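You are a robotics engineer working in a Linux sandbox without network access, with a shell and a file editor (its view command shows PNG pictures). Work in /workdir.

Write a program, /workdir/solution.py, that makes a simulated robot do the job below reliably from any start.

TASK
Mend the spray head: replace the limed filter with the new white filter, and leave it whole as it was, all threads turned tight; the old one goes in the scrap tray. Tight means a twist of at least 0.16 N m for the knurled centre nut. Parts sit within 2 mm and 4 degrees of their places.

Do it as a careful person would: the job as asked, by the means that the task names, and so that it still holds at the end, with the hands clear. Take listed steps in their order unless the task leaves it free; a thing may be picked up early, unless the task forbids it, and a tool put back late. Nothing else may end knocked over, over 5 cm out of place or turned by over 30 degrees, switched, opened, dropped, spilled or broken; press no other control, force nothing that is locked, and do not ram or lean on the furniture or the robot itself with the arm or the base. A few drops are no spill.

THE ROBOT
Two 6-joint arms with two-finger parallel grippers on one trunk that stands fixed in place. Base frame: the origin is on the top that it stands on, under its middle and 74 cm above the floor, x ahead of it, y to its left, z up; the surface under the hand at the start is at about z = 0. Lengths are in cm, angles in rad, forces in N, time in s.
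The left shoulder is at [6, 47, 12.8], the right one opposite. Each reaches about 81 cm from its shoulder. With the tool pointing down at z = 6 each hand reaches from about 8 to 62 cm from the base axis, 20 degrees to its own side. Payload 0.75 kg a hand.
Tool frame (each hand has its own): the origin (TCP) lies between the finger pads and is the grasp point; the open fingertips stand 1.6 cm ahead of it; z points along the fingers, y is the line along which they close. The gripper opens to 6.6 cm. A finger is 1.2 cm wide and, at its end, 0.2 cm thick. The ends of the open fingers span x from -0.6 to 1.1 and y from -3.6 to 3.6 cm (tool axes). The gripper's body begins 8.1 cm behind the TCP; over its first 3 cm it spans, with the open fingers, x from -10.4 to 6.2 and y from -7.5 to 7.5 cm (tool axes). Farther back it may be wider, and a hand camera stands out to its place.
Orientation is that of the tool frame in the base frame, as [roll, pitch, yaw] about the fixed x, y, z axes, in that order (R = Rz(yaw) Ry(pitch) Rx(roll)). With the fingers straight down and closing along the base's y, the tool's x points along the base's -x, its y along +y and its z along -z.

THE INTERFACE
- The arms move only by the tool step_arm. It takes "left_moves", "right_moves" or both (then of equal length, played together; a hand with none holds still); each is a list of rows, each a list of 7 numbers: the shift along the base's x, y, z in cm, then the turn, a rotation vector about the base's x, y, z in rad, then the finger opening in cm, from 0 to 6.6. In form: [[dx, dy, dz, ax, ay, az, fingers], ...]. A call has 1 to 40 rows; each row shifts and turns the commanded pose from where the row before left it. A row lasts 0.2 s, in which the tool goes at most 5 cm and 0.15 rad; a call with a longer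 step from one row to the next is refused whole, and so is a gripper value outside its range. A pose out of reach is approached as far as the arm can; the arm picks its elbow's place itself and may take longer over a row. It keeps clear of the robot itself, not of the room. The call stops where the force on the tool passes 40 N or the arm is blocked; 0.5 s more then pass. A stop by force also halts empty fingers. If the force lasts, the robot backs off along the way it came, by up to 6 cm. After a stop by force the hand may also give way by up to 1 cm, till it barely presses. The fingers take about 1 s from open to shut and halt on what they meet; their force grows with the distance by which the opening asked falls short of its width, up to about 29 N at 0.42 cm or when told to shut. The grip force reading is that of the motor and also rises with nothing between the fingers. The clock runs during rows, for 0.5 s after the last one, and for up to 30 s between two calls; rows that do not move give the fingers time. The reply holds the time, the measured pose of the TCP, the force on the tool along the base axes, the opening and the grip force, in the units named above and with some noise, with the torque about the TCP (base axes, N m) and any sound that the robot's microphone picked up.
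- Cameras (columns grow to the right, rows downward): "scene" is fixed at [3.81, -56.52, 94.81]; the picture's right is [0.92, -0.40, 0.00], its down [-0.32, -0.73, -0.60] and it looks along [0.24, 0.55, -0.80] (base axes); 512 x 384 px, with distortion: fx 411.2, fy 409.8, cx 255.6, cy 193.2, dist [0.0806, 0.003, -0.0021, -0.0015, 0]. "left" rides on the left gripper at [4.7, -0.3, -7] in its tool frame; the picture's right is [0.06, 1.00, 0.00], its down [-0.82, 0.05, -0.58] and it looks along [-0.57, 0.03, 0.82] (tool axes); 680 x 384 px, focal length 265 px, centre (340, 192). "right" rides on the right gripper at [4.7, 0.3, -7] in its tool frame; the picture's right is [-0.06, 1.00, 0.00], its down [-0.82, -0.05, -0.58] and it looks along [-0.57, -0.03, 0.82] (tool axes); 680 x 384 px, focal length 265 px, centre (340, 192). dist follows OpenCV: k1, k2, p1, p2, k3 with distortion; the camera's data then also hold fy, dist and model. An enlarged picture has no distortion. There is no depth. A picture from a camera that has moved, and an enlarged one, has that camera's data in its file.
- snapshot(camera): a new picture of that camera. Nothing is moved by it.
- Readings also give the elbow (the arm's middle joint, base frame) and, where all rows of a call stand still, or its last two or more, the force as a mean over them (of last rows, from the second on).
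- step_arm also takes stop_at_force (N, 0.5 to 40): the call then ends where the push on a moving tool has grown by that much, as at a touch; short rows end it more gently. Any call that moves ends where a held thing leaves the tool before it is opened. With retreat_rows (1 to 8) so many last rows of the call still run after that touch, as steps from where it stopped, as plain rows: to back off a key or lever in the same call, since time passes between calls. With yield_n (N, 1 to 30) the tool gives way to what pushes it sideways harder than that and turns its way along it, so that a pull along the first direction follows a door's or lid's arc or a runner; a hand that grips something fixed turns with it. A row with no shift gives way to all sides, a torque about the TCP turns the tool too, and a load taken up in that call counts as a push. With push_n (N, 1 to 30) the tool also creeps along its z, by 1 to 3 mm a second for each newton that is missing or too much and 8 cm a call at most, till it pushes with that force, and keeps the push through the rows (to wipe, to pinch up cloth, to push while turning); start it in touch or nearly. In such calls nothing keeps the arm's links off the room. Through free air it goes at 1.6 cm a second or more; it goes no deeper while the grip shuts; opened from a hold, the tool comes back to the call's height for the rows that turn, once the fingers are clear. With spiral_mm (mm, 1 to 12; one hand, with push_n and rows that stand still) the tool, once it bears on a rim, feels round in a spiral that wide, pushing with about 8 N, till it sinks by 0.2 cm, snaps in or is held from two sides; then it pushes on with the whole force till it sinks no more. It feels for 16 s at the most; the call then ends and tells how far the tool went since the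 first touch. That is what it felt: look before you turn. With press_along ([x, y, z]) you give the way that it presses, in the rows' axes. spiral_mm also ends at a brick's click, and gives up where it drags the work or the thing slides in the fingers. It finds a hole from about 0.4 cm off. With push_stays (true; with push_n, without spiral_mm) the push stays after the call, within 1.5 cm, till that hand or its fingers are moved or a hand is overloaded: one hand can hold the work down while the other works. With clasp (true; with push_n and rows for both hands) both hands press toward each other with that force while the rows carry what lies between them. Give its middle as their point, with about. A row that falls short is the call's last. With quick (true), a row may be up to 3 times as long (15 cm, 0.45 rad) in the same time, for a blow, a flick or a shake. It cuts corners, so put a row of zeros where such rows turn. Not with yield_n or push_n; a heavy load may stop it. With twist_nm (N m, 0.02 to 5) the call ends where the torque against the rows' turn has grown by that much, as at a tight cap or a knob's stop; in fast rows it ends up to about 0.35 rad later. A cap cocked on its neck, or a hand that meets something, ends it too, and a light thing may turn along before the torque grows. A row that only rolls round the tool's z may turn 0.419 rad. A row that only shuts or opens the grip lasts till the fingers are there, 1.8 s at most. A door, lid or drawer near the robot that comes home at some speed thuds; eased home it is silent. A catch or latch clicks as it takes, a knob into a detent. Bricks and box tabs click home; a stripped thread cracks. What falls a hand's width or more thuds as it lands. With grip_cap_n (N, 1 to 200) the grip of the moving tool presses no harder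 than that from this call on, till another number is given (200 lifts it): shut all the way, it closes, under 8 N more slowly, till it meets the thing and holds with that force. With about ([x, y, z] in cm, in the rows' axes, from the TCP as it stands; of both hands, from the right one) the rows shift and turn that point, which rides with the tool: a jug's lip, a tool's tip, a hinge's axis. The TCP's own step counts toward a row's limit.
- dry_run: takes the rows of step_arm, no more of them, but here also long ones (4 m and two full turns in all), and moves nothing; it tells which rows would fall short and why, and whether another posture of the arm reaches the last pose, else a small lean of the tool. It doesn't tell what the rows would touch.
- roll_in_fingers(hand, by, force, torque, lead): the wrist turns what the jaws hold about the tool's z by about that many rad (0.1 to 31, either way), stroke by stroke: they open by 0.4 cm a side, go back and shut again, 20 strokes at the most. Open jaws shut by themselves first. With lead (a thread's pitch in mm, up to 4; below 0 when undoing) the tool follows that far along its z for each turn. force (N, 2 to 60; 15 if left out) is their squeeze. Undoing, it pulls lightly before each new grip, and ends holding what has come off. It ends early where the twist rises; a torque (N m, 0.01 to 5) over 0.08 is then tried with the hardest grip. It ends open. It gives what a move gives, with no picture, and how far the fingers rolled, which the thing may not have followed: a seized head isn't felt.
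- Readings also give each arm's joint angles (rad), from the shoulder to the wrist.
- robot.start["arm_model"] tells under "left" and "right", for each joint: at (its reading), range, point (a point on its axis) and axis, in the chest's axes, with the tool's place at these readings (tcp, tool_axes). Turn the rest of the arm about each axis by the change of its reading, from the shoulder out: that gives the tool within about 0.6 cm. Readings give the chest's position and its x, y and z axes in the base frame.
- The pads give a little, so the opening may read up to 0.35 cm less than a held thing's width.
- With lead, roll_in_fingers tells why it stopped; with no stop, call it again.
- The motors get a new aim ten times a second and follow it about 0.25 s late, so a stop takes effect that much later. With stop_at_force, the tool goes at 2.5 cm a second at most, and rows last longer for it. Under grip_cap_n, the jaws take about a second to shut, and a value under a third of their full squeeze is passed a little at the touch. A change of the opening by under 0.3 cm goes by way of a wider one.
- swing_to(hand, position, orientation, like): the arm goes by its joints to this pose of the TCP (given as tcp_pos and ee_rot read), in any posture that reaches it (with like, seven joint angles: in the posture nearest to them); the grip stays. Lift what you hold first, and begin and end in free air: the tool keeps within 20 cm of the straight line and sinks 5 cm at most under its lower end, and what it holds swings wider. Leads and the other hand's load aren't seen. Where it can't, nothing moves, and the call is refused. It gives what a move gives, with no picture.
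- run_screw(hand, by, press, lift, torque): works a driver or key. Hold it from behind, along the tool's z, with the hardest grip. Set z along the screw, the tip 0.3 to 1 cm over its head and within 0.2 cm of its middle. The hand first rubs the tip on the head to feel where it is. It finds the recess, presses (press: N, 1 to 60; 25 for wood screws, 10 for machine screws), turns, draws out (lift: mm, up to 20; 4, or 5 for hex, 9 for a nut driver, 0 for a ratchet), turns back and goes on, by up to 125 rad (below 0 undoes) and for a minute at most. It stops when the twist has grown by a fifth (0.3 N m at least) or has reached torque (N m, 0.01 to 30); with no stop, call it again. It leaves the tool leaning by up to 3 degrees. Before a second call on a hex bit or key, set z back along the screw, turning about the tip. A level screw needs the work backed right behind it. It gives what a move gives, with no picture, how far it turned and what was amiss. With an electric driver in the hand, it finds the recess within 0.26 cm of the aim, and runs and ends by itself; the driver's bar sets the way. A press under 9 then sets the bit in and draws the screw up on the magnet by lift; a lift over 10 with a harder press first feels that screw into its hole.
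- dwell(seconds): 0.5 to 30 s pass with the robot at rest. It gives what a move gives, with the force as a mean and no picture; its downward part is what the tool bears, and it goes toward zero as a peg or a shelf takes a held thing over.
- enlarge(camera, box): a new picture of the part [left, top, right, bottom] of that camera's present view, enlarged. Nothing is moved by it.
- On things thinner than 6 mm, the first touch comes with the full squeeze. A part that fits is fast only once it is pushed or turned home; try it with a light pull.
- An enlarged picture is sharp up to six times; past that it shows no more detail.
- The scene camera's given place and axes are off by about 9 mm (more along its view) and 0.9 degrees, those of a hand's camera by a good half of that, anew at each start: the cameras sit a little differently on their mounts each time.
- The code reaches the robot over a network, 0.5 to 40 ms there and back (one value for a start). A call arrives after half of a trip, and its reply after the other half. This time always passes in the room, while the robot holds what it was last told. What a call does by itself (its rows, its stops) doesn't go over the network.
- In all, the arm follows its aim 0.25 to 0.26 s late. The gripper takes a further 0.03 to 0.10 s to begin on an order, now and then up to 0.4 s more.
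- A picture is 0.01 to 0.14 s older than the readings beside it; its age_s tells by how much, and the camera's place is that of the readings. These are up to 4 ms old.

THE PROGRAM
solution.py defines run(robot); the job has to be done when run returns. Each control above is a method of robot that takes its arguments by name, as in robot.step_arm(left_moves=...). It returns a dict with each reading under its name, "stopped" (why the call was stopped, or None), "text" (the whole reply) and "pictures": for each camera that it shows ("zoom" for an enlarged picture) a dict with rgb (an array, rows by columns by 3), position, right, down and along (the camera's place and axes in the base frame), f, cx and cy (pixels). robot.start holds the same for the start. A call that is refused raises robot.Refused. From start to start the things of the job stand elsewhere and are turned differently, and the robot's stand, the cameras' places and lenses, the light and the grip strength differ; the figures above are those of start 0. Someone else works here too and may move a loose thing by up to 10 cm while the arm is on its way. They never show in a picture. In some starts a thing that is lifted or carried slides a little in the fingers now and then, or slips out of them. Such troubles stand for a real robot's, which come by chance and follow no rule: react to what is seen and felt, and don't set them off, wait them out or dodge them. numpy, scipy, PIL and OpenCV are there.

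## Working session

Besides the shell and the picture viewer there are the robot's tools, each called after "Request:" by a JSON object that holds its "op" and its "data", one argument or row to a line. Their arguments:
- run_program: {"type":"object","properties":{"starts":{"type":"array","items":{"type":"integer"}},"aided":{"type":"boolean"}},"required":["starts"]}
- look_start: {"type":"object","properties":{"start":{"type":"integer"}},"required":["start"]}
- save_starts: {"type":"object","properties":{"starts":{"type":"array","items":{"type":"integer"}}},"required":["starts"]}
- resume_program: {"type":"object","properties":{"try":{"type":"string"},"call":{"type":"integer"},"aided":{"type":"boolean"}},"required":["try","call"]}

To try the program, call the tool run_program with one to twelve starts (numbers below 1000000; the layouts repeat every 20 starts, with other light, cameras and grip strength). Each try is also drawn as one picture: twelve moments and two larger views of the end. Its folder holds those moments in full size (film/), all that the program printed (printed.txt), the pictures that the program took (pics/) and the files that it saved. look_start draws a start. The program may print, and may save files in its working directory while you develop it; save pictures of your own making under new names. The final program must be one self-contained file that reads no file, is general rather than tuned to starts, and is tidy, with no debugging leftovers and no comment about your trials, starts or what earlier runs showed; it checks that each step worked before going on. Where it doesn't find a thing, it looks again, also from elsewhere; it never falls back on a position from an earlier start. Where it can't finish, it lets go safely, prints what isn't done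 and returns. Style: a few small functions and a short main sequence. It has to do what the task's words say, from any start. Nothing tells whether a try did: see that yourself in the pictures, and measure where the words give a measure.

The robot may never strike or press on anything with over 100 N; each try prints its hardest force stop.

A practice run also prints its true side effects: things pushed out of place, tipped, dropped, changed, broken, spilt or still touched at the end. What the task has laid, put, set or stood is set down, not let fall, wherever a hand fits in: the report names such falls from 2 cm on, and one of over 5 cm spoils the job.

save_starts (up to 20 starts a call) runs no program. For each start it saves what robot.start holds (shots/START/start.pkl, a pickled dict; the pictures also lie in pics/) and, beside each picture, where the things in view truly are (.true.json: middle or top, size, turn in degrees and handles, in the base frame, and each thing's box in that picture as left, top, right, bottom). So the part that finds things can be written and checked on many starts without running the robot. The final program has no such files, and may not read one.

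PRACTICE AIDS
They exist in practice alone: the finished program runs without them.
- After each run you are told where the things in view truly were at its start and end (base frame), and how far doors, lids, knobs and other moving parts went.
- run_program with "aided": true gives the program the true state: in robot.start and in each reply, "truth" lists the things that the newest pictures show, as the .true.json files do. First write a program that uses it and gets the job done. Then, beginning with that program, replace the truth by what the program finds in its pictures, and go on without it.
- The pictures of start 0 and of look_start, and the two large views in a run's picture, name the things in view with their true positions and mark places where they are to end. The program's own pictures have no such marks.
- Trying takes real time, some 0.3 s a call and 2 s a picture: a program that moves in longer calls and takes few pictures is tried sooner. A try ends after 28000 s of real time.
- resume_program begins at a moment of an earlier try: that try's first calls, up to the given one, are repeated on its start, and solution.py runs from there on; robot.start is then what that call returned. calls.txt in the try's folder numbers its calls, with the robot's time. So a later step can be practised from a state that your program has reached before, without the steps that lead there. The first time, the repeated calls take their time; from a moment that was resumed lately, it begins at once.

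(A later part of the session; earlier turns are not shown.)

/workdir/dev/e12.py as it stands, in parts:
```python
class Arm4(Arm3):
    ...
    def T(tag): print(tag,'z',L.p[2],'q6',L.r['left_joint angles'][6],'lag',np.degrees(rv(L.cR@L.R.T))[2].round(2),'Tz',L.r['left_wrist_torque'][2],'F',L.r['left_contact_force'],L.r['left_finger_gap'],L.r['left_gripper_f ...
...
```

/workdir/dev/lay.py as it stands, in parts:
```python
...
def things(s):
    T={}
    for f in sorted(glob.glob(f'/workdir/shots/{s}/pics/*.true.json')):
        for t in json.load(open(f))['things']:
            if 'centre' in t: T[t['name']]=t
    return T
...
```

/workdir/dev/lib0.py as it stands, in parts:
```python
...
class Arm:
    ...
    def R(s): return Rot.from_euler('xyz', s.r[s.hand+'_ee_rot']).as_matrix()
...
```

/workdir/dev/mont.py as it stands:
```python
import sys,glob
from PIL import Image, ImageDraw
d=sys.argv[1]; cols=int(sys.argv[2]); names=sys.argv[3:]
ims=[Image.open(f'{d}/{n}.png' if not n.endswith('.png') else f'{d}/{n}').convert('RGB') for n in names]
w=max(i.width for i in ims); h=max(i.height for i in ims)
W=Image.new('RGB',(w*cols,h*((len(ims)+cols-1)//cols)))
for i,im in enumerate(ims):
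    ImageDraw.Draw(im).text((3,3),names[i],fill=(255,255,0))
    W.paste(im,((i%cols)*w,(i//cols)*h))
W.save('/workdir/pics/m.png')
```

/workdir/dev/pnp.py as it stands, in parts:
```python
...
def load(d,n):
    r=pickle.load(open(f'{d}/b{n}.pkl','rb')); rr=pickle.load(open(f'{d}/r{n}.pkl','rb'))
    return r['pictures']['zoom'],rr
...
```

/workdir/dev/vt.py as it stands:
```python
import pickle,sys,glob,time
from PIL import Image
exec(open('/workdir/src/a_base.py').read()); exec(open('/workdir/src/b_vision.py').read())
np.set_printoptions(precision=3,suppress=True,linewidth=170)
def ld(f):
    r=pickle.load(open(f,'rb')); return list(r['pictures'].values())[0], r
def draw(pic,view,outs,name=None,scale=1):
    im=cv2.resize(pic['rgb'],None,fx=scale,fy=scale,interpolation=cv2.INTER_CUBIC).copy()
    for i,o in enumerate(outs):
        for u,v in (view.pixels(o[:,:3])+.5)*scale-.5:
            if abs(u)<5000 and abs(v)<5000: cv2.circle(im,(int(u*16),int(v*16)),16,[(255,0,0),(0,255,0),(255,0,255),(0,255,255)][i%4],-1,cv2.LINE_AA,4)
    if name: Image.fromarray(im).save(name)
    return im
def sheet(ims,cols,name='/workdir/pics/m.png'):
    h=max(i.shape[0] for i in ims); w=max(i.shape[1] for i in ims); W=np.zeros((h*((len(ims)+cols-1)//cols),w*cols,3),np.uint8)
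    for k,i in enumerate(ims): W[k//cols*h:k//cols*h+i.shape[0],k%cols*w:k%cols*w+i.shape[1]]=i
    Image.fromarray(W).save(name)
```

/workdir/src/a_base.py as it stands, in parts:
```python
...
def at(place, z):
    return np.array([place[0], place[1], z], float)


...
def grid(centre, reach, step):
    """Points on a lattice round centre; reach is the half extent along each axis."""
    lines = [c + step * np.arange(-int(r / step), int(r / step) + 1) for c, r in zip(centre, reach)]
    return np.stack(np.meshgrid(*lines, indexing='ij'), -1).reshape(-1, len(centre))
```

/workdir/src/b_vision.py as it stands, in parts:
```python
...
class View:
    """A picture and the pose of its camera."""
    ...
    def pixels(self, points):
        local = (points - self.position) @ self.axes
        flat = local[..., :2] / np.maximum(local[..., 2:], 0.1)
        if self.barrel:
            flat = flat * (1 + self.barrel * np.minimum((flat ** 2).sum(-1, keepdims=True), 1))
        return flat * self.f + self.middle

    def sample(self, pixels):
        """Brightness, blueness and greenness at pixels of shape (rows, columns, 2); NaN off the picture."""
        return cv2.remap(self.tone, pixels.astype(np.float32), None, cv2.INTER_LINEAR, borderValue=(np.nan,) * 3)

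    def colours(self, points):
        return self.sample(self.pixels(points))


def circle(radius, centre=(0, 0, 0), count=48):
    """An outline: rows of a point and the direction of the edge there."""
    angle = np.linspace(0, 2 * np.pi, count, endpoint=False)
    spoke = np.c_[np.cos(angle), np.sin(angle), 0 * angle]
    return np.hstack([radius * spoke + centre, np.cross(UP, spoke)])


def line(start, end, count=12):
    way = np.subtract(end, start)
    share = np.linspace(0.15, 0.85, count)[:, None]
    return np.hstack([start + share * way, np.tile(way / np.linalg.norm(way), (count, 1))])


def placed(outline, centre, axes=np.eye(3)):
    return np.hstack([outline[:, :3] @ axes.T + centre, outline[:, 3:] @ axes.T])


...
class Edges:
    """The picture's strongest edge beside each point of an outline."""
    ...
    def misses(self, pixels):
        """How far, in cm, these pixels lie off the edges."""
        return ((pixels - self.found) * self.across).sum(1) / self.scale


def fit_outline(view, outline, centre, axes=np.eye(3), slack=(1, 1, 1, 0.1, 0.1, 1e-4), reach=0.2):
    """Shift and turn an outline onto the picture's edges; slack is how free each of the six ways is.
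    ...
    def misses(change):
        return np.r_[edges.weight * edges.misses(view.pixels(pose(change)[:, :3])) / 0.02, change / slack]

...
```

View /workdir/pics/all_scene.png

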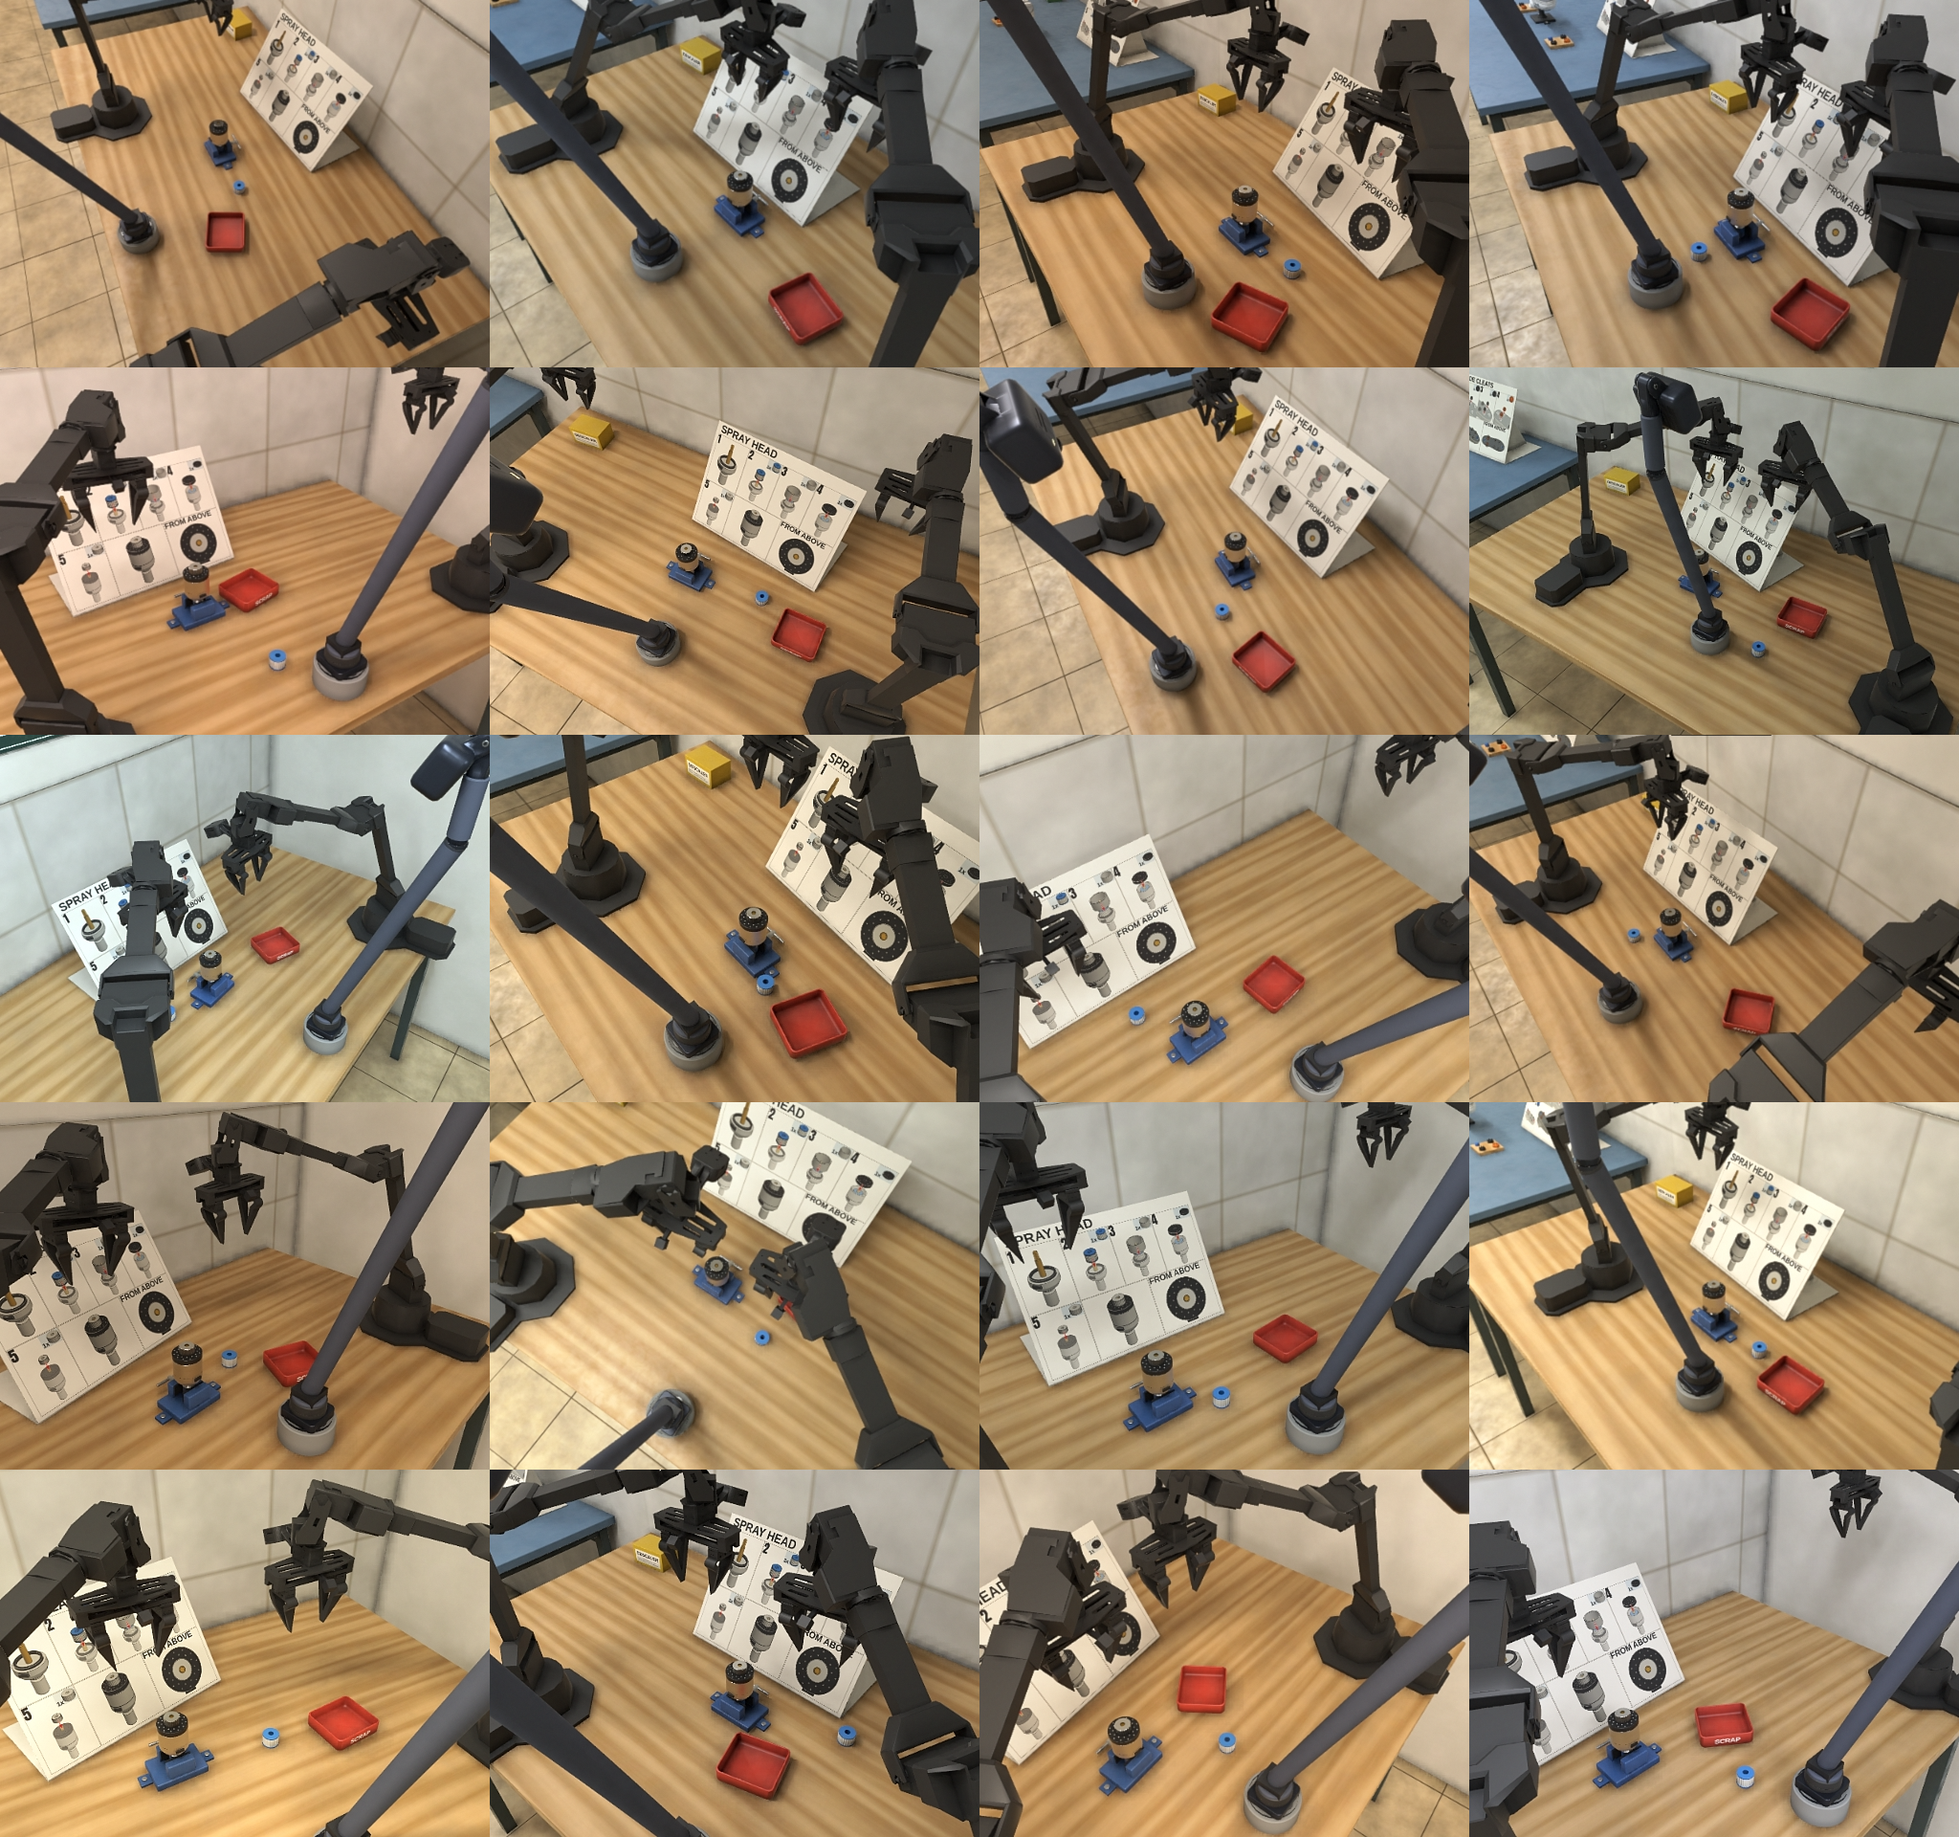

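```bash
cd /workdir && cat dev/e11.py dev/e12.py | head -90; ls runs/011_start16/*.png runs/010_start16/*.png runs/012_start16/*.png runs/013_start16/*.png | tr '\n' ' '; python3 dev/mont.py runs/011_start16 3 rose_a rose_c rose_d shell_a shell_c shell_d filter_a filter_c filter_d
```

```text
class Arm4(Arm3):
    TOL=np.array([.7,.7,1,2,1.5,3])*1e-3
    def __init__(s,robot,hand):
        super().__init__(robot,hand)
        s.edge=np.array([[-2,-16,-15,-2,-8,-6],[2,14,0,2,8,6]])*1e-3
    def q(s): return np.array(s.r[s.hand+'_joint angles'])[s.K.J]
    def aim(s,p,R,rest=0,**kw):
        s.rel(p-s.cp,rv(R@s.cR.T),rest=rest,**kw)
    def servo(s,p,R,rest=0,learn=True,step=2.5):
        goal=s.K.ik(p,R,s.q()); now=s.K.ik(s.p,s.R,s.q()); need=goal-now
        up,dn=need>s.TOL,need<-s.TOL
        lag=np.where(up,s.edge[1],np.where(dn,s.edge[0],s.edge.mean(0)-need))
        s.aim(*s.K.fk(goal+lag)[:2],rest=rest,step=step)
        new=s.K.ik(s.p,s.R,s.q()); seen=s.K.ik(s.cp,s.cR,s.q())-new
        if learn and np.abs(need).max()<.12:
            s.edge[1]=np.where(up,seen,s.edge[1]); s.edge[0]=np.where(dn,seen,s.edge[0])
        print('   err',s.p-p,np.degrees(rv(s.R@R.T)).round(2),'need',np.round(need*1e3).astype(int),'left',np.round((goal-new)*1e3,1),'lag',np.round(seen*1e3).astype(int),'F',s.r[s.hand+'_contact_force'])
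def run(robot):
    L = Arm4(robot,'left'); rng=np.random.default_rng(1)
    h = np.array(truth(robot.start,'spray rose')['centre'])*[1,1,0]
    for k in range(3):
        R=down(rng.uniform(-.8,.3)); c=h+[*rng.uniform(-1,1,2),0] if k!=1 else h+[-8,12,-12]
        print('target',k)
        for i in range(4): L.servo(c+[0,0,21],R)
        print('descend')
        for z in np.arange(20.5,17.4,-.5): L.servo(c+[0,0,z],R)
        print('rise')
        for z in np.arange(18,20.1,.5): L.servo(c+[0,0,z],R)
        print('lateral')
        for d in ([.2,0],[.2,0],[0,0],[0,0],[0,.2],[0,.2],[0,0],[0,0]): L.servo(c+[*d,20],R)
        L.servo(c*[1,1,0]+[0,0,22],R)
class Arm4(Arm3):
    W=np.array([2,16,8,3,7,6])*1e-3
    def __init__(s,robot,hand):
        super().__init__(robot,hand)
        s.mid=np.array([0,0,-10,0,0,0])*1e-3
    def q(s): return np.array(s.r[s.hand+'_joint angles'])[s.K.J]
    def servo(s,p,R,rest=0,step=2.5,gain=1):
        now=s.K.ik(s.p,s.R,s.q()); goal=s.K.ik(p,R,now); need=goal-now
        lag=s.K.ik(s.cp,s.cR,now)-now
        big=np.abs(need)>.008
        lag=np.where(big,s.mid+np.sign(need)*s.W,lag)
        P,Q,_=s.K.fk(now+need*np.where(big,1,gain)+lag)
        s.rel(P-s.cp,rv(Q@s.cR.T),rest=rest,step=step)
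        new=s.K.ik(s.p,s.R,s.q()); seen=s.K.ik(s.cp,s.cR,s.q())-new
        s.mid=np.where((np.abs(new-now)>.005)&(np.abs(need)<.15),seen-np.sign(new-now)*s.W,s.mid)
        print('   err',s.p-p,np.degrees(rv(s.R@R.T)).round(2),'F',s.r[s.hand+'_contact_force'])
def run(robot):
    L = Arm4(robot,'left')
    h=np.array([30.86,14.1,0]); R=down(-.3)
    def nut():
        r=zoom_at(robot,'z',h+[0,0,12],5); t=truth(r,'knurled centre nut'); print('     NUT',t['centre'],t['yaw'],'rose',truth(r,'spray rose')['yaw'])
    def T(tag): print(tag,'z',L.p[2],'q6',L.r['left_joint angles'][6],'lag',np.degrees(rv(L.cR@L.R.T))[2].round(2),'Tz',L.r['left_wrist_torque'][2],'F',L.r['left_contact_force'],L.r['left_finger_gap'],L.r['left_gripper_force'],[k for k in L.r if not k.startswith(('left','right','chest'))][4:])
    L.gap=4
    L.servo(h+[0,0,17],R)
    for z in (15.5,14.6,14.1,13.85,13.85): L.servo(h+[0,0,z],R,gain=.8)
    L.spin(-1); T('free'); L.spin(.3); T('free'); L.spin(.3,rate=.05); T('free')
    L.grip(0)
    for i in range(4): L.spin(-.05,rate=.05); T('undo'); nut()
    L.spin(-1); T('undone'); nut()
    for i in range(8): L.spin(.12,rate=.06); T('do'); nut()
    for i in range(22): L.spin(.05,rate=.05); T('do'); nut()
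    L.r=robot.dwell(seconds=1); T('dwell'); print(L.r['text'][:200])
    for i in range(12): L.spin(-.03,rate=.05); T('undo'); nut()
runs/010_start16/a0.png runs/010_start16/a1.png runs/010_start16/a1z.png runs/010_start16/a2z.png runs/010_start16/film.png runs/010_start16/free.png runs/010_start16/free2.png runs/010_start16/n0.png runs/010_start16/s26.png runs/011_start16/body_a.png runs/011_start16/body_b.png runs/011_start16/body_s.png runs/011_start16/film.png runs/011_start16/filter_a.png runs/011_start16/filter_b.png runs/011_start16/filter_c.png runs/011_start16/filter_c2.png runs/011_start16/filter_d.png runs/011_start16/filter_s.png runs/011_start16/filter_s2.png runs/011_start16/filter_s3.png runs/011_start16/rose_a.png runs/011_start16/rose_b.png runs/011_start16/rose_c.png runs/011_start16/rose_c2.png runs/011_start16/rose_d.png runs/011_start16/rose_s.png runs/011_start16/rose_s2.png runs/011_start16/rose_s3.png runs/011_start16/shell_a.png runs/011_start16/shell_b.png runs/011_start16/shell_c.png runs/011_start16/shell_c2.png runs/011_start16/shell_d.png runs/011_start16/shell_s.png runs/011_start16/shell_s2.png runs/011_start16/shell_s3.png runs/012_start16/film.png runs/012_start16/filter_s.png runs/012_start16/filter_s2.png runs/012_start16/filter_s3.png runs/012_start16/filter_s4.png runs/012_start16/nut_s.png runs/012_start16/nut_s2.png runs/012_start16/rose_s.png runs/012_start16/rose_s2.png runs/012_start16/rose_s3.png runs/012_start16/rose_s4.png runs/012_start16/shell_s.png runs/012_start16/shell_s2.png runs/012_start16/shell_s3.png runs/012_start16/shell_s4.png runs/013_start16/film.png runs/013_start16/z.png 
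```

View /workdir/pics/m.png

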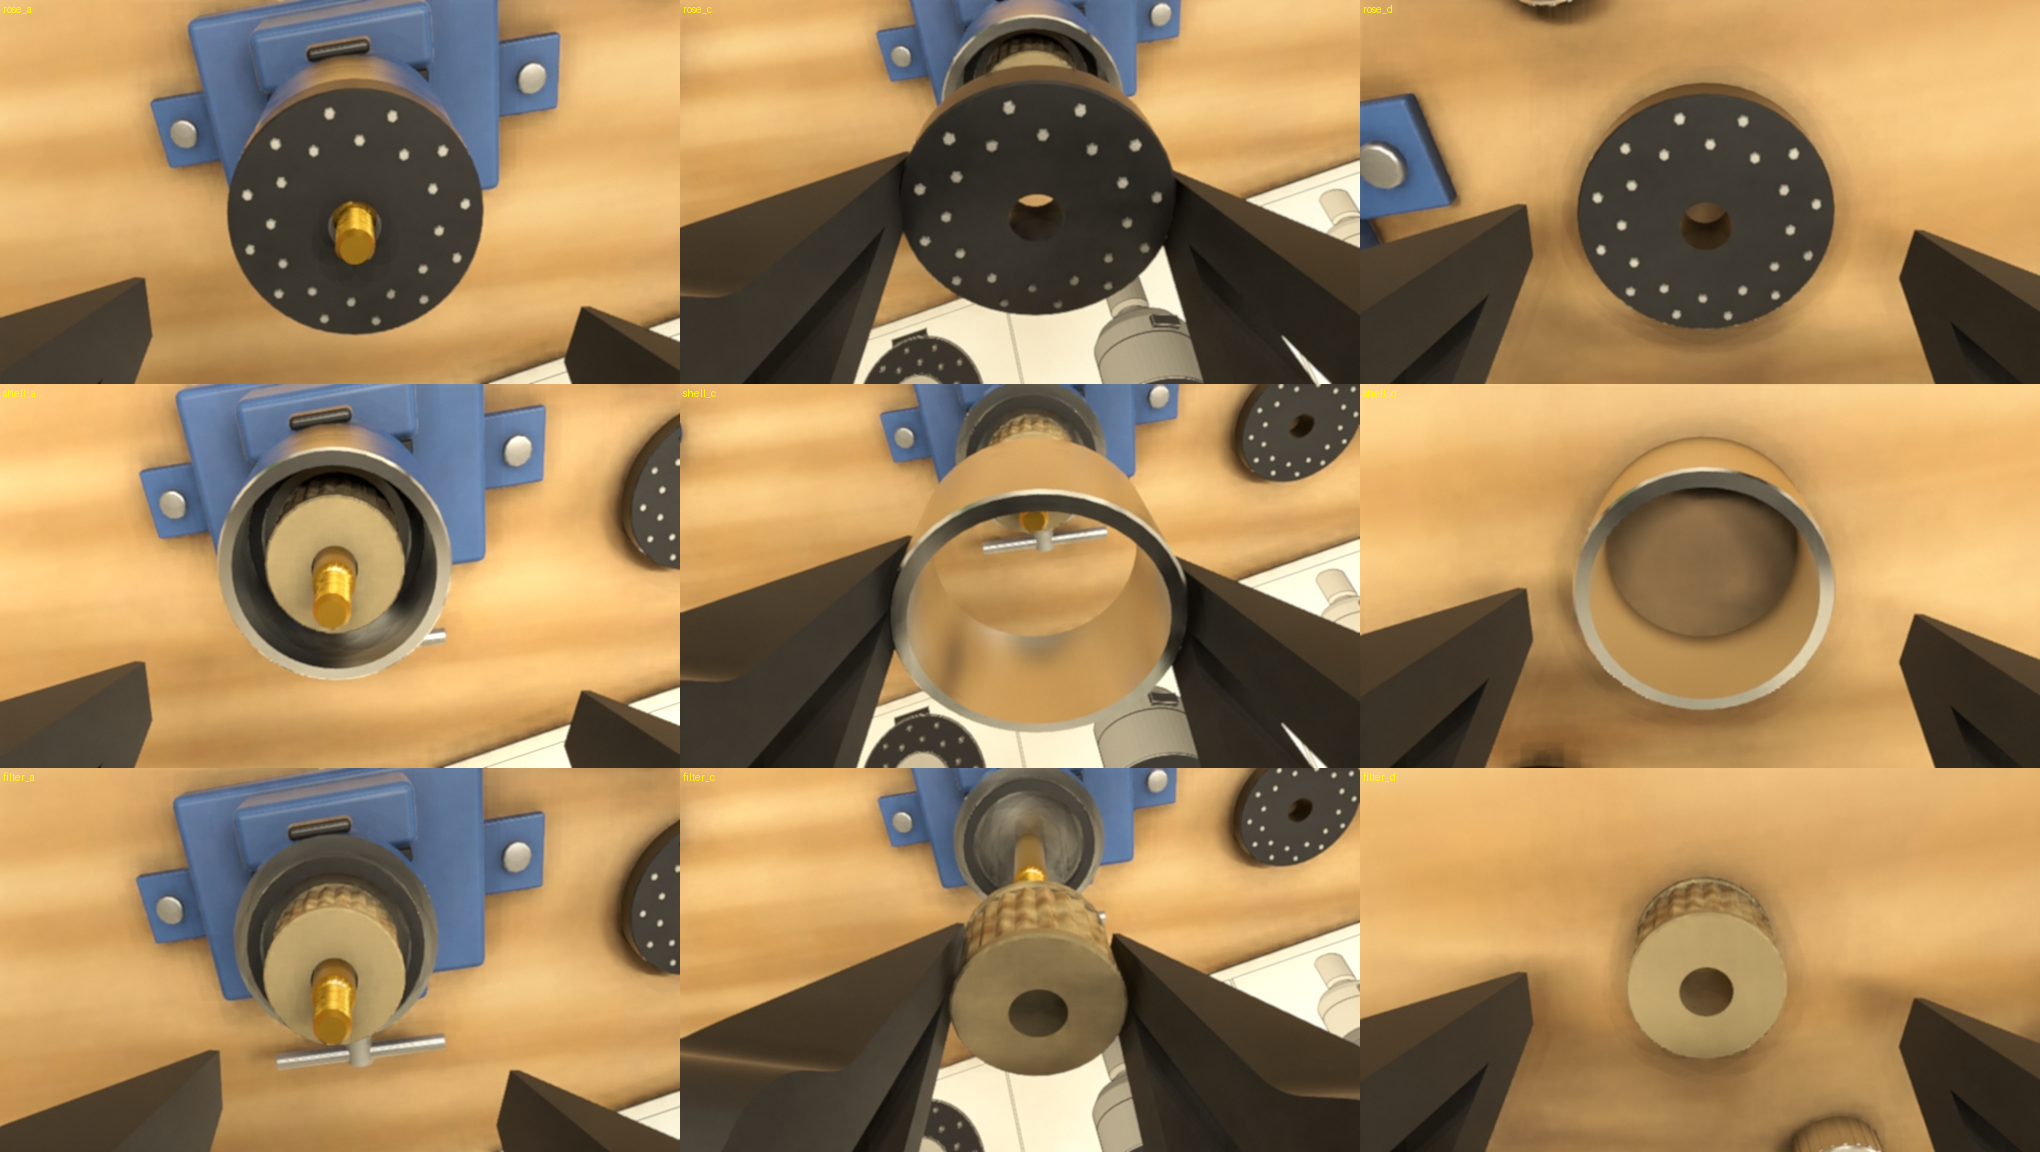

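```bash
cd /workdir && cat > dev/t_fing.py <<'E'
exec(open('/workdir/dev/vt.py').read())
def tool_view(r,h,pic=None):
    pic=pic or r['pictures'][h]; R=Rotation.from_euler('xyz',r[h+'_ee_rot']).as_matrix(); p=np.array(r[h+'_tcp_pos'])
    v=View(pic); v.position=(v.position-p)@R; v.axes=R.T@v.axes; return v
def fingers(gap,P):
    k1,k2,m,w,t,dy=P; o=[]
    for s in(-1,1):
        y=s*(gap/2+dy)
        a=np.array([.27+w,y,1.6]); b=np.array([.27-w,y,1.6]); c=a+[0,s*t,0]
        o+=[line(a,b),line(b,b+2*np.array([-k1,0,-1])),line(c,c+2*np.array([k2,s*m,-1]))]
    return np.vstack(o)
P=np.array([.15,.15,.3,.57,.2,0.05])
V=[]
for s in range(20):
    r=pickle.load(open(f'shots/{s}/start.pkl','rb'))
    for h in('left','right'): V.append((s,h,tool_view(r,h),r['pictures'][h],r[h+'_finger_gap']))
m=r['arm_model']['left']; print(np.array(m['tcp'])-np.array(m['point'])[6], m['axis'][6], m['tool_axes'])
print(V[0][2].position,V[1][2].position,V[2][2].position, [v[4] for v in V][:8])
def coarse(v,o):
    C=grid((0,0,0),(1.5,1.5,1.8),.12)
    o=o[::3]; pts=C[:,None]+o[:,:3]; px=v.pixels(pts)
    al=v.pixels(o[:,:3]+.01*o[:,3:])-v.pixels(o[:,:3]); ac=al[:,::-1]*[1,-1]/np.linalg.norm(al,axis=1,keepdims=True)*2.5
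    sc=np.clip(np.linalg.norm(v.sample(px+ac)-v.sample(px-ac),axis=-1)/.6,0,1).mean(1)-.01*(C**2).sum(1)
    return C[np.nanargmax(sc)]
S=[coarse(v[2],fingers(6.6,P)) for v in V]
for it in range(4):
    o=fingers(6.6,P); F=[fit_outline(v[2],o,c,slack=(1,1,1,.005,.005,.005)) for v,c in zip(V,S)]; S=[f[0] for f in F]
    E=[Edges(v[2],placed(o,f[0],f[1]),.15) for v,f in zip(V,F)]
    def res(x):
        o=fingers(6.6,x[:6]); sh=x[6:].reshape(-1,3)
        return np.concatenate([e.weight*e.misses(v[2].pixels(placed(o,c,f[1])[:,:3]))/.02 for e,v,f,c in zip(E,V,F,sh)]+[sh.ravel()/.5,[(x[5]-0.0)/.02]])
    x=least_squares(res,np.r_[P,np.ravel(S)],loss='cauchy',max_nfev=8).x; P=x[:6]; S=list(x[6:].reshape(-1,3)); print(P,np.mean(S,0),np.std(S,0),np.round(sorted(f[2] for f in F)[:8],2))
sheet([draw(v[3],v[2],[placed(fingers(6.6,P),f[0],f[1])])[70:260,120:560] for v,f in zip(V,F)][:24],4)
E
time python3 dev/t_fing.py
```

```text
[-0.07  0.02 -9.5 ] [0.0078, -0.0024, 1.0] [[-1.0, 0.0, 0.007], [0.0, 1.0, 0.0024], [-0.007, 0.0024, -1.0]]
[ 4.693 -0.292 -6.949] [ 4.759  0.226 -7.007] [ 4.748 -0.286 -6.931] [6.6, 6.6, 6.6, 6.59, 6.61, 6.59, 6.59, 6.59]
[0.178 0.2   0.396 0.526 0.005 0.048] [ 0.112 -0.022  0.093] [0.393 0.31  0.56 ] [0.78 0.79 0.79 0.79 0.8  0.81 0.81 0.81]
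[ 0.179  0.215  0.378  0.513 -0.037  0.002] [ 0.169 -0.02  -0.026] [0.386 0.306 0.551] [0.92 0.93 0.95 0.96 0.96 0.96 0.97 0.98]
[ 0.176  0.219  0.383  0.518 -0.077  0.002] [ 0.169 -0.02  -0.025] [0.386 0.306 0.552] [0.92 0.93 0.94 0.95 0.96 0.96 0.97 0.98]
[ 0.175  0.22   0.389  0.52  -0.096  0.002] [ 0.169 -0.02  -0.025] [0.385 0.307 0.552] [0.93 0.94 0.94 0.94 0.96 0.96 0.97 0.97]
real	0m31.648s
user	0m29.585s
sys	0m1.880s
```

View /workdir/pics/m.png

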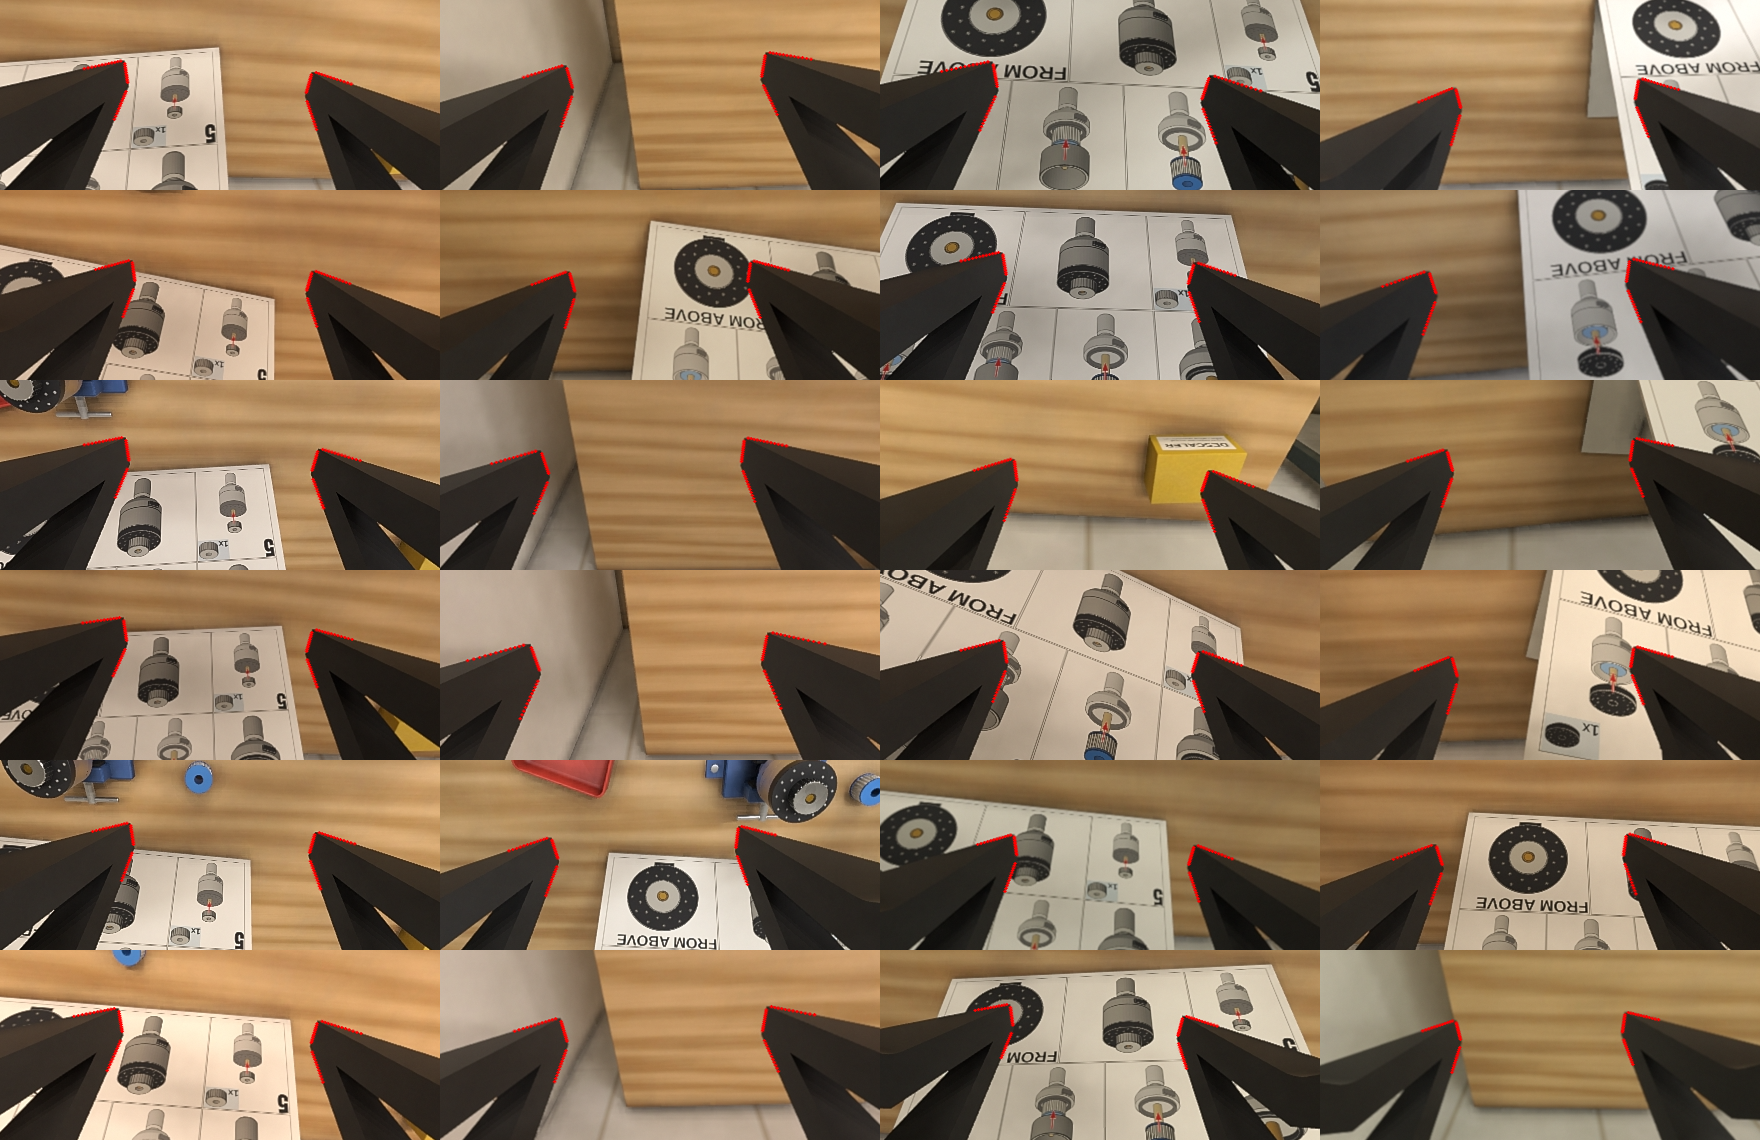

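Request:
{"op": "save_starts", "data": {
  "starts": [20,21,22,23,24,25,26,27,28,29,30,31,32,33,34,35,36,37,38,39]
}}

```text
shots/20: start.pkl, pics/000_scene.true.json, pics/000_right.true.json, pics/000_left.true.json
shots/21: start.pkl, pics/000_scene.true.json, pics/000_right.true.json, pics/000_left.true.json
shots/22: start.pkl, pics/000_scene.true.json, pics/000_right.true.json, pics/000_left.true.json
shots/23: start.pkl, pics/000_scene.true.json, pics/000_right.true.json, pics/000_left.true.json
shots/24: start.pkl, pics/000_scene.true.json, pics/000_right.true.json, pics/000_left.true.json
shots/25: start.pkl, pics/000_scene.true.json, pics/000_right.true.json, pics/000_left.true.json
shots/26: start.pkl, pics/000_scene.true.json, pics/000_right.true.json, pics/000_left.true.json
shots/27: start.pkl, pics/000_scene.true.json, pics/000_right.true.json, pics/000_left.true.json
shots/28: start.pkl, pics/000_scene.true.json, pics/000_right.true.json, pics/000_left.true.json
shots/29: start.pkl, pics/000_scene.true.json, pics/000_right.true.json, pics/000_left.true.json
shots/30: start.pkl, pics/000_scene.true.json, pics/000_right.true.json, pics/000_left.true.json
shots/31: start.pkl, pics/000_scene.true.json, pics/000_right.true.json, pics/000_left.true.json
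shots/32: start.pkl, pics/000_scene.true.json, pics/000_right.true.json, pics/000_left.true.json
shots/33: start.pkl, pics/000_scene.true.json, pics/000_right.true.json, pics/000_left.true.json
shots/34: start.pkl, pics/000_scene.true.json, pics/000_right.true.json, pics/000_left.true.json
shots/35: start.pkl, pics/000_scene.true.json, pics/000_right.true.json, pics/000_left.true.json
shots/36: start.pkl, pics/000_scene.true.json, pics/000_right.true.json, pics/000_left.true.json
shots/37: start.pkl, pics/000_scene.true.json, pics/000_right.true.json, pics/000_left.true.json
shots/38: start.pkl, pics/000_scene.true.json, pics/000_right.true.json, pics/000_left.true.json
shots/39: start.pkl, pics/000_scene.true.json, pics/000_right.true.json, pics/000_left.true.json
```

```bash
cd /workdir && cat > dev/t_col.py <<'E'
exec(open('/workdir/dev/vt.py').read())
sys.path.insert(0,'/workdir/dev'); from lay import things
import os
print(set(tuple(things(s)['leaflet']['size']) for s in range(20)))
for s in range(0,40):
    if not os.path.exists(f'shots/{s}'): continue
    r=pickle.load(open(f'shots/{s}/start.pkl','rb')); T=things(s); v=View(r['pictures']['scene'])
    if 'white filter' not in T: continue
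    f=at(T['white filter']['centre'],2.5); C=grid(f,(2.5,2.5,0),.2)
    col=v.colours(C[:,None]+circle(1.1,count=12)[:,:3]); k=(col[...,1]+col[...,0]).mean(1).argmax()
    h=at(T['spray rose']['centre'],2); cv_=v.colours(grid(h,(6,6,0),.3)[None])[0]; b=cv_[(cv_[:,1]>.3)&(cv_[:,2]>.25)]
    w=np.nanmedian(v.colours(grid((20,0,0),(15,25,0),1)[None])[0],0)
    if s%2==0 or 1: print(s,'off',(C[k]-f)[:2].round(1),'cap',(col[k].mean(0)-w).round(2),'vice',len(b),(np.median(b,0)-w).round(2),(np.percentile(b,95,0)-w).round(2),'wood',w.round(2))
E
python3 dev/t_col.py
```

```text
{(42.0, 19.3, 26.5)}
0 off [-0.8  2.4] cap [-0.28  0.45  0.34] vice 229 [-0.77  1.03  0.8 ] [-0.46  1.07  0.86] wood [ 4.94 -0.61 -0.5 ]
1 off [ 2.4 -0.6] cap [0.17 0.37 0.26] vice 633 [-0.59  1.03  0.77] [-0.33  1.13  0.9 ] wood [ 4.91 -0.45 -0.32]
2 off [ 0.  -1.8] cap [-0.04  1.35  1.25] vice 200 [-0.5   1.11  0.85] [-0.26  1.15  0.91] wood [ 4.82 -0.69 -0.54]
3 off [-0.6 -0.2] cap [0.02 1.27 1.19] vice 635 [-0.64  1.03  0.78] [-0.26  1.11  0.89] wood [ 4.87 -0.48 -0.36]
4 off [ 0.8 -2.2] cap [-0.04  1.4   1.33] vice 572 [-0.5   1.14  0.89] [-0.37  1.29  1.06] wood [ 4.97 -0.68 -0.57]
5 off [1.6 0.2] cap [-0.1   1.29  1.2 ] vice 371 [-0.47  1.06  0.81] [-0.28  1.14  0.91] wood [ 4.95 -0.64 -0.48]
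6 off [-0.6  0. ] cap [0.   1.24 1.15] vice 342 [-0.64  1.05  0.79] [-0.32  1.1   0.86] wood [ 4.96 -0.57 -0.44]
7 off [-0.6 -1.4] cap [-0.07  1.28  1.17] vice 264 [-0.41  1.03  0.78] [-0.2   1.13  0.92] wood [ 4.72 -0.5  -0.33]
8 off [-2.  -0.4] cap [-0.1   0.45  0.38] vice 689 [-0.51  1.12  0.86] [-0.34  1.28  1.05] wood [ 5.09 -0.44 -0.25]
9 off [1.8 1.4] cap [-0.02  1.44  1.39] vice 556 [-0.41  1.09  0.86] [-0.12  1.38  1.29] wood [ 4.87 -0.64 -0.47]
10 off [-1.  -0.2] cap [-0.05  1.39  1.33] vice 518 [-0.37  1.14  0.87] [-0.25  1.26  1.02] wood [ 4.99 -0.58 -0.41]
11 off [-1.  -0.6] cap [-0.02  1.19  1.06] vice 290 [-0.68  1.06  0.81] [-0.27  1.09  0.85] wood [ 4.88 -0.65 -0.49]
12 off [-0.4 -0.2] cap [-0.06  1.34  1.22] vice 712 [-0.4   1.17  0.91] [-0.26  1.3   1.08] wood [ 4.75 -0.71 -0.54]
13 off [-2.  0.] cap [-0.11  1.25  1.19] vice 378 [-0.52  0.96  0.74] [-0.36  1.04  0.81] wood [ 5.1  -0.5  -0.35]
14 off [ 1.2 -1. ] cap [0.01 1.43 1.38] vice 757 [-0.44  1.14  0.89] [-0.29  1.28  1.06] wood [ 4.88 -0.54 -0.37]
15 off [1.2 1.6] cap [-0.03  1.29  1.2 ] vice 544 [-0.45  1.07  0.81] [-0.23  1.14  0.9 ] wood [ 4.99 -0.61 -0.42]
16 off [1.  1.4] cap [-0.04  1.41  1.37] vice 629 [-0.5   1.11  0.86] [-0.33  1.27  1.04] wood [ 5.11 -0.66 -0.45]
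17 off [ 0.2 -0.2] cap [-0.15  1.38  1.3 ] vice 600 [-0.56  1.09  0.84] [-0.33  1.18  0.94] wood [ 4.95 -0.58 -0.43]
18 off [0.8 2.4] cap [-0.03  1.4   1.35] vice 390 [-0.45  1.16  0.89] [-0.31  1.26  1.02] wood [ 5.01 -0.69 -0.52]
19 off [-0.8  0.2] cap [-0.    1.42  1.41] vice 785 [-0.47  1.16  0.9 ] [-0.33  1.29  1.07] wood [ 5.   -0.51 -0.38]
20 off [-0.2 -1.8] cap [-0.04  1.27  1.15] vice 610 [-0.5   1.15  0.91] [-0.38  1.28  1.07] wood [ 4.8  -0.64 -0.5 ]
21 off [-0.4  0. ] cap [-0.11  1.21  1.08] vice 628 [-0.48  1.13  0.87] [-0.15  1.29  1.18] wood [ 5.   -0.6  -0.43]
22 off [-0.8  0. ] cap [-0.02  1.28  1.16] vice 530 [-0.45  1.1   0.85] [-0.26  1.17  0.93] wood [ 4.8  -0.69 -0.5 ]
23 off [-0.8  1. ] cap [0.02 1.33 1.27] vice 643 [-0.57  1.03  0.79] [-0.27  1.13  0.9 ] wood [ 4.89 -0.54 -0.39]
24 off [-0.2 -1.2] cap [0.02 1.17 1.07] vice 374 [-0.64  1.02  0.77] [-0.33  1.07  0.86] wood [ 4.94 -0.52 -0.4 ]
25 off [2.2 0.2] cap [-0.05  1.33  1.22] vice 510 [-0.48  1.07  0.81] [-0.27  1.14  0.89] wood [ 4.82 -0.61 -0.46]
26 off [0.2 1.8] cap [-0.    1.4   1.36] vice 340 [-0.41  1.2   0.95] [-0.28  1.28  1.05] wood [ 5.06 -0.64 -0.53]
27 off [2.4 1. ] cap [-0.11  1.36  1.29] vice 512 [-0.41  1.07  0.81] [-0.19  1.15  0.91] wood [ 4.85 -0.56 -0.39]
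28 off [-1.2 -1.8] cap [-0.11  1.15  0.99] vice 520 [-0.52  1.07  0.82] [-0.31  1.13  0.89] wood [ 4.93 -0.61 -0.47]
29 off [1.  1.8] cap [-0.02  1.44  1.4 ] vice 569 [-0.44  1.12  0.87] [-0.06  1.46  1.42] wood [ 4.92 -0.65 -0.52]
30 off [1.  1.4] cap [-0.06  1.24  1.14] vice 454 [-0.53  1.07  0.81] [-0.25  1.13  0.88] wood [ 4.96 -0.65 -0.48]
31 off [ 1.2 -1. ] cap [0.01 1.44 1.4 ] vice 765 [-0.44  1.14  0.89] [-0.28  1.29  1.08] wood [ 4.91 -0.61 -0.47]
32 off [ 2.4 -0.2] cap [0.04 1.02 0.92] vice 823 [-0.4   1.17  0.92] [-0.26  1.31  1.1 ] wood [ 4.86 -0.51 -0.36]
33 off [0.2 0.6] cap [-0.11  1.25  1.14] vice 689 [-0.6   1.05  0.79] [-0.37  1.12  0.89] wood [ 4.99 -0.52 -0.36]
34 off [-0.4  0.6] cap [0.02 1.14 0.98] vice 494 [-0.4   1.17  0.93] [-0.31  1.27  1.07] wood [ 4.76 -0.71 -0.53]
35 off [1.2 0. ] cap [-0.04  1.38  1.33] vice 602 [-0.38  1.14  0.89] [-0.25  1.27  1.04] wood [ 4.89 -0.51 -0.33]
36 off [-2.4 -2.4] cap [-0.06  1.23  1.12] vice 665 [-0.56  1.13  0.88] [-0.41  1.28  1.07] wood [ 4.82 -0.46 -0.31]
37 off [2.4 1. ] cap [-0.1   1.12  0.92] vice 223 [-0.45  1.14  0.88] [-0.39  1.23  0.99] wood [ 4.7  -0.76 -0.55]
38 off [-1.8 -2.2] cap [-0.05  1.39  1.3 ] vice 164 [-0.4   1.1   0.85] [-0.24  1.16  0.91] wood [ 4.79 -0.73 -0.57]
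39 off [1.4 0.2] cap [-0.02  1.3   1.2 ] vice 612 [-0.47  1.13  0.87] [-0.34  1.26  1.04] wood [ 4.93 -0.51 -0.35]
```

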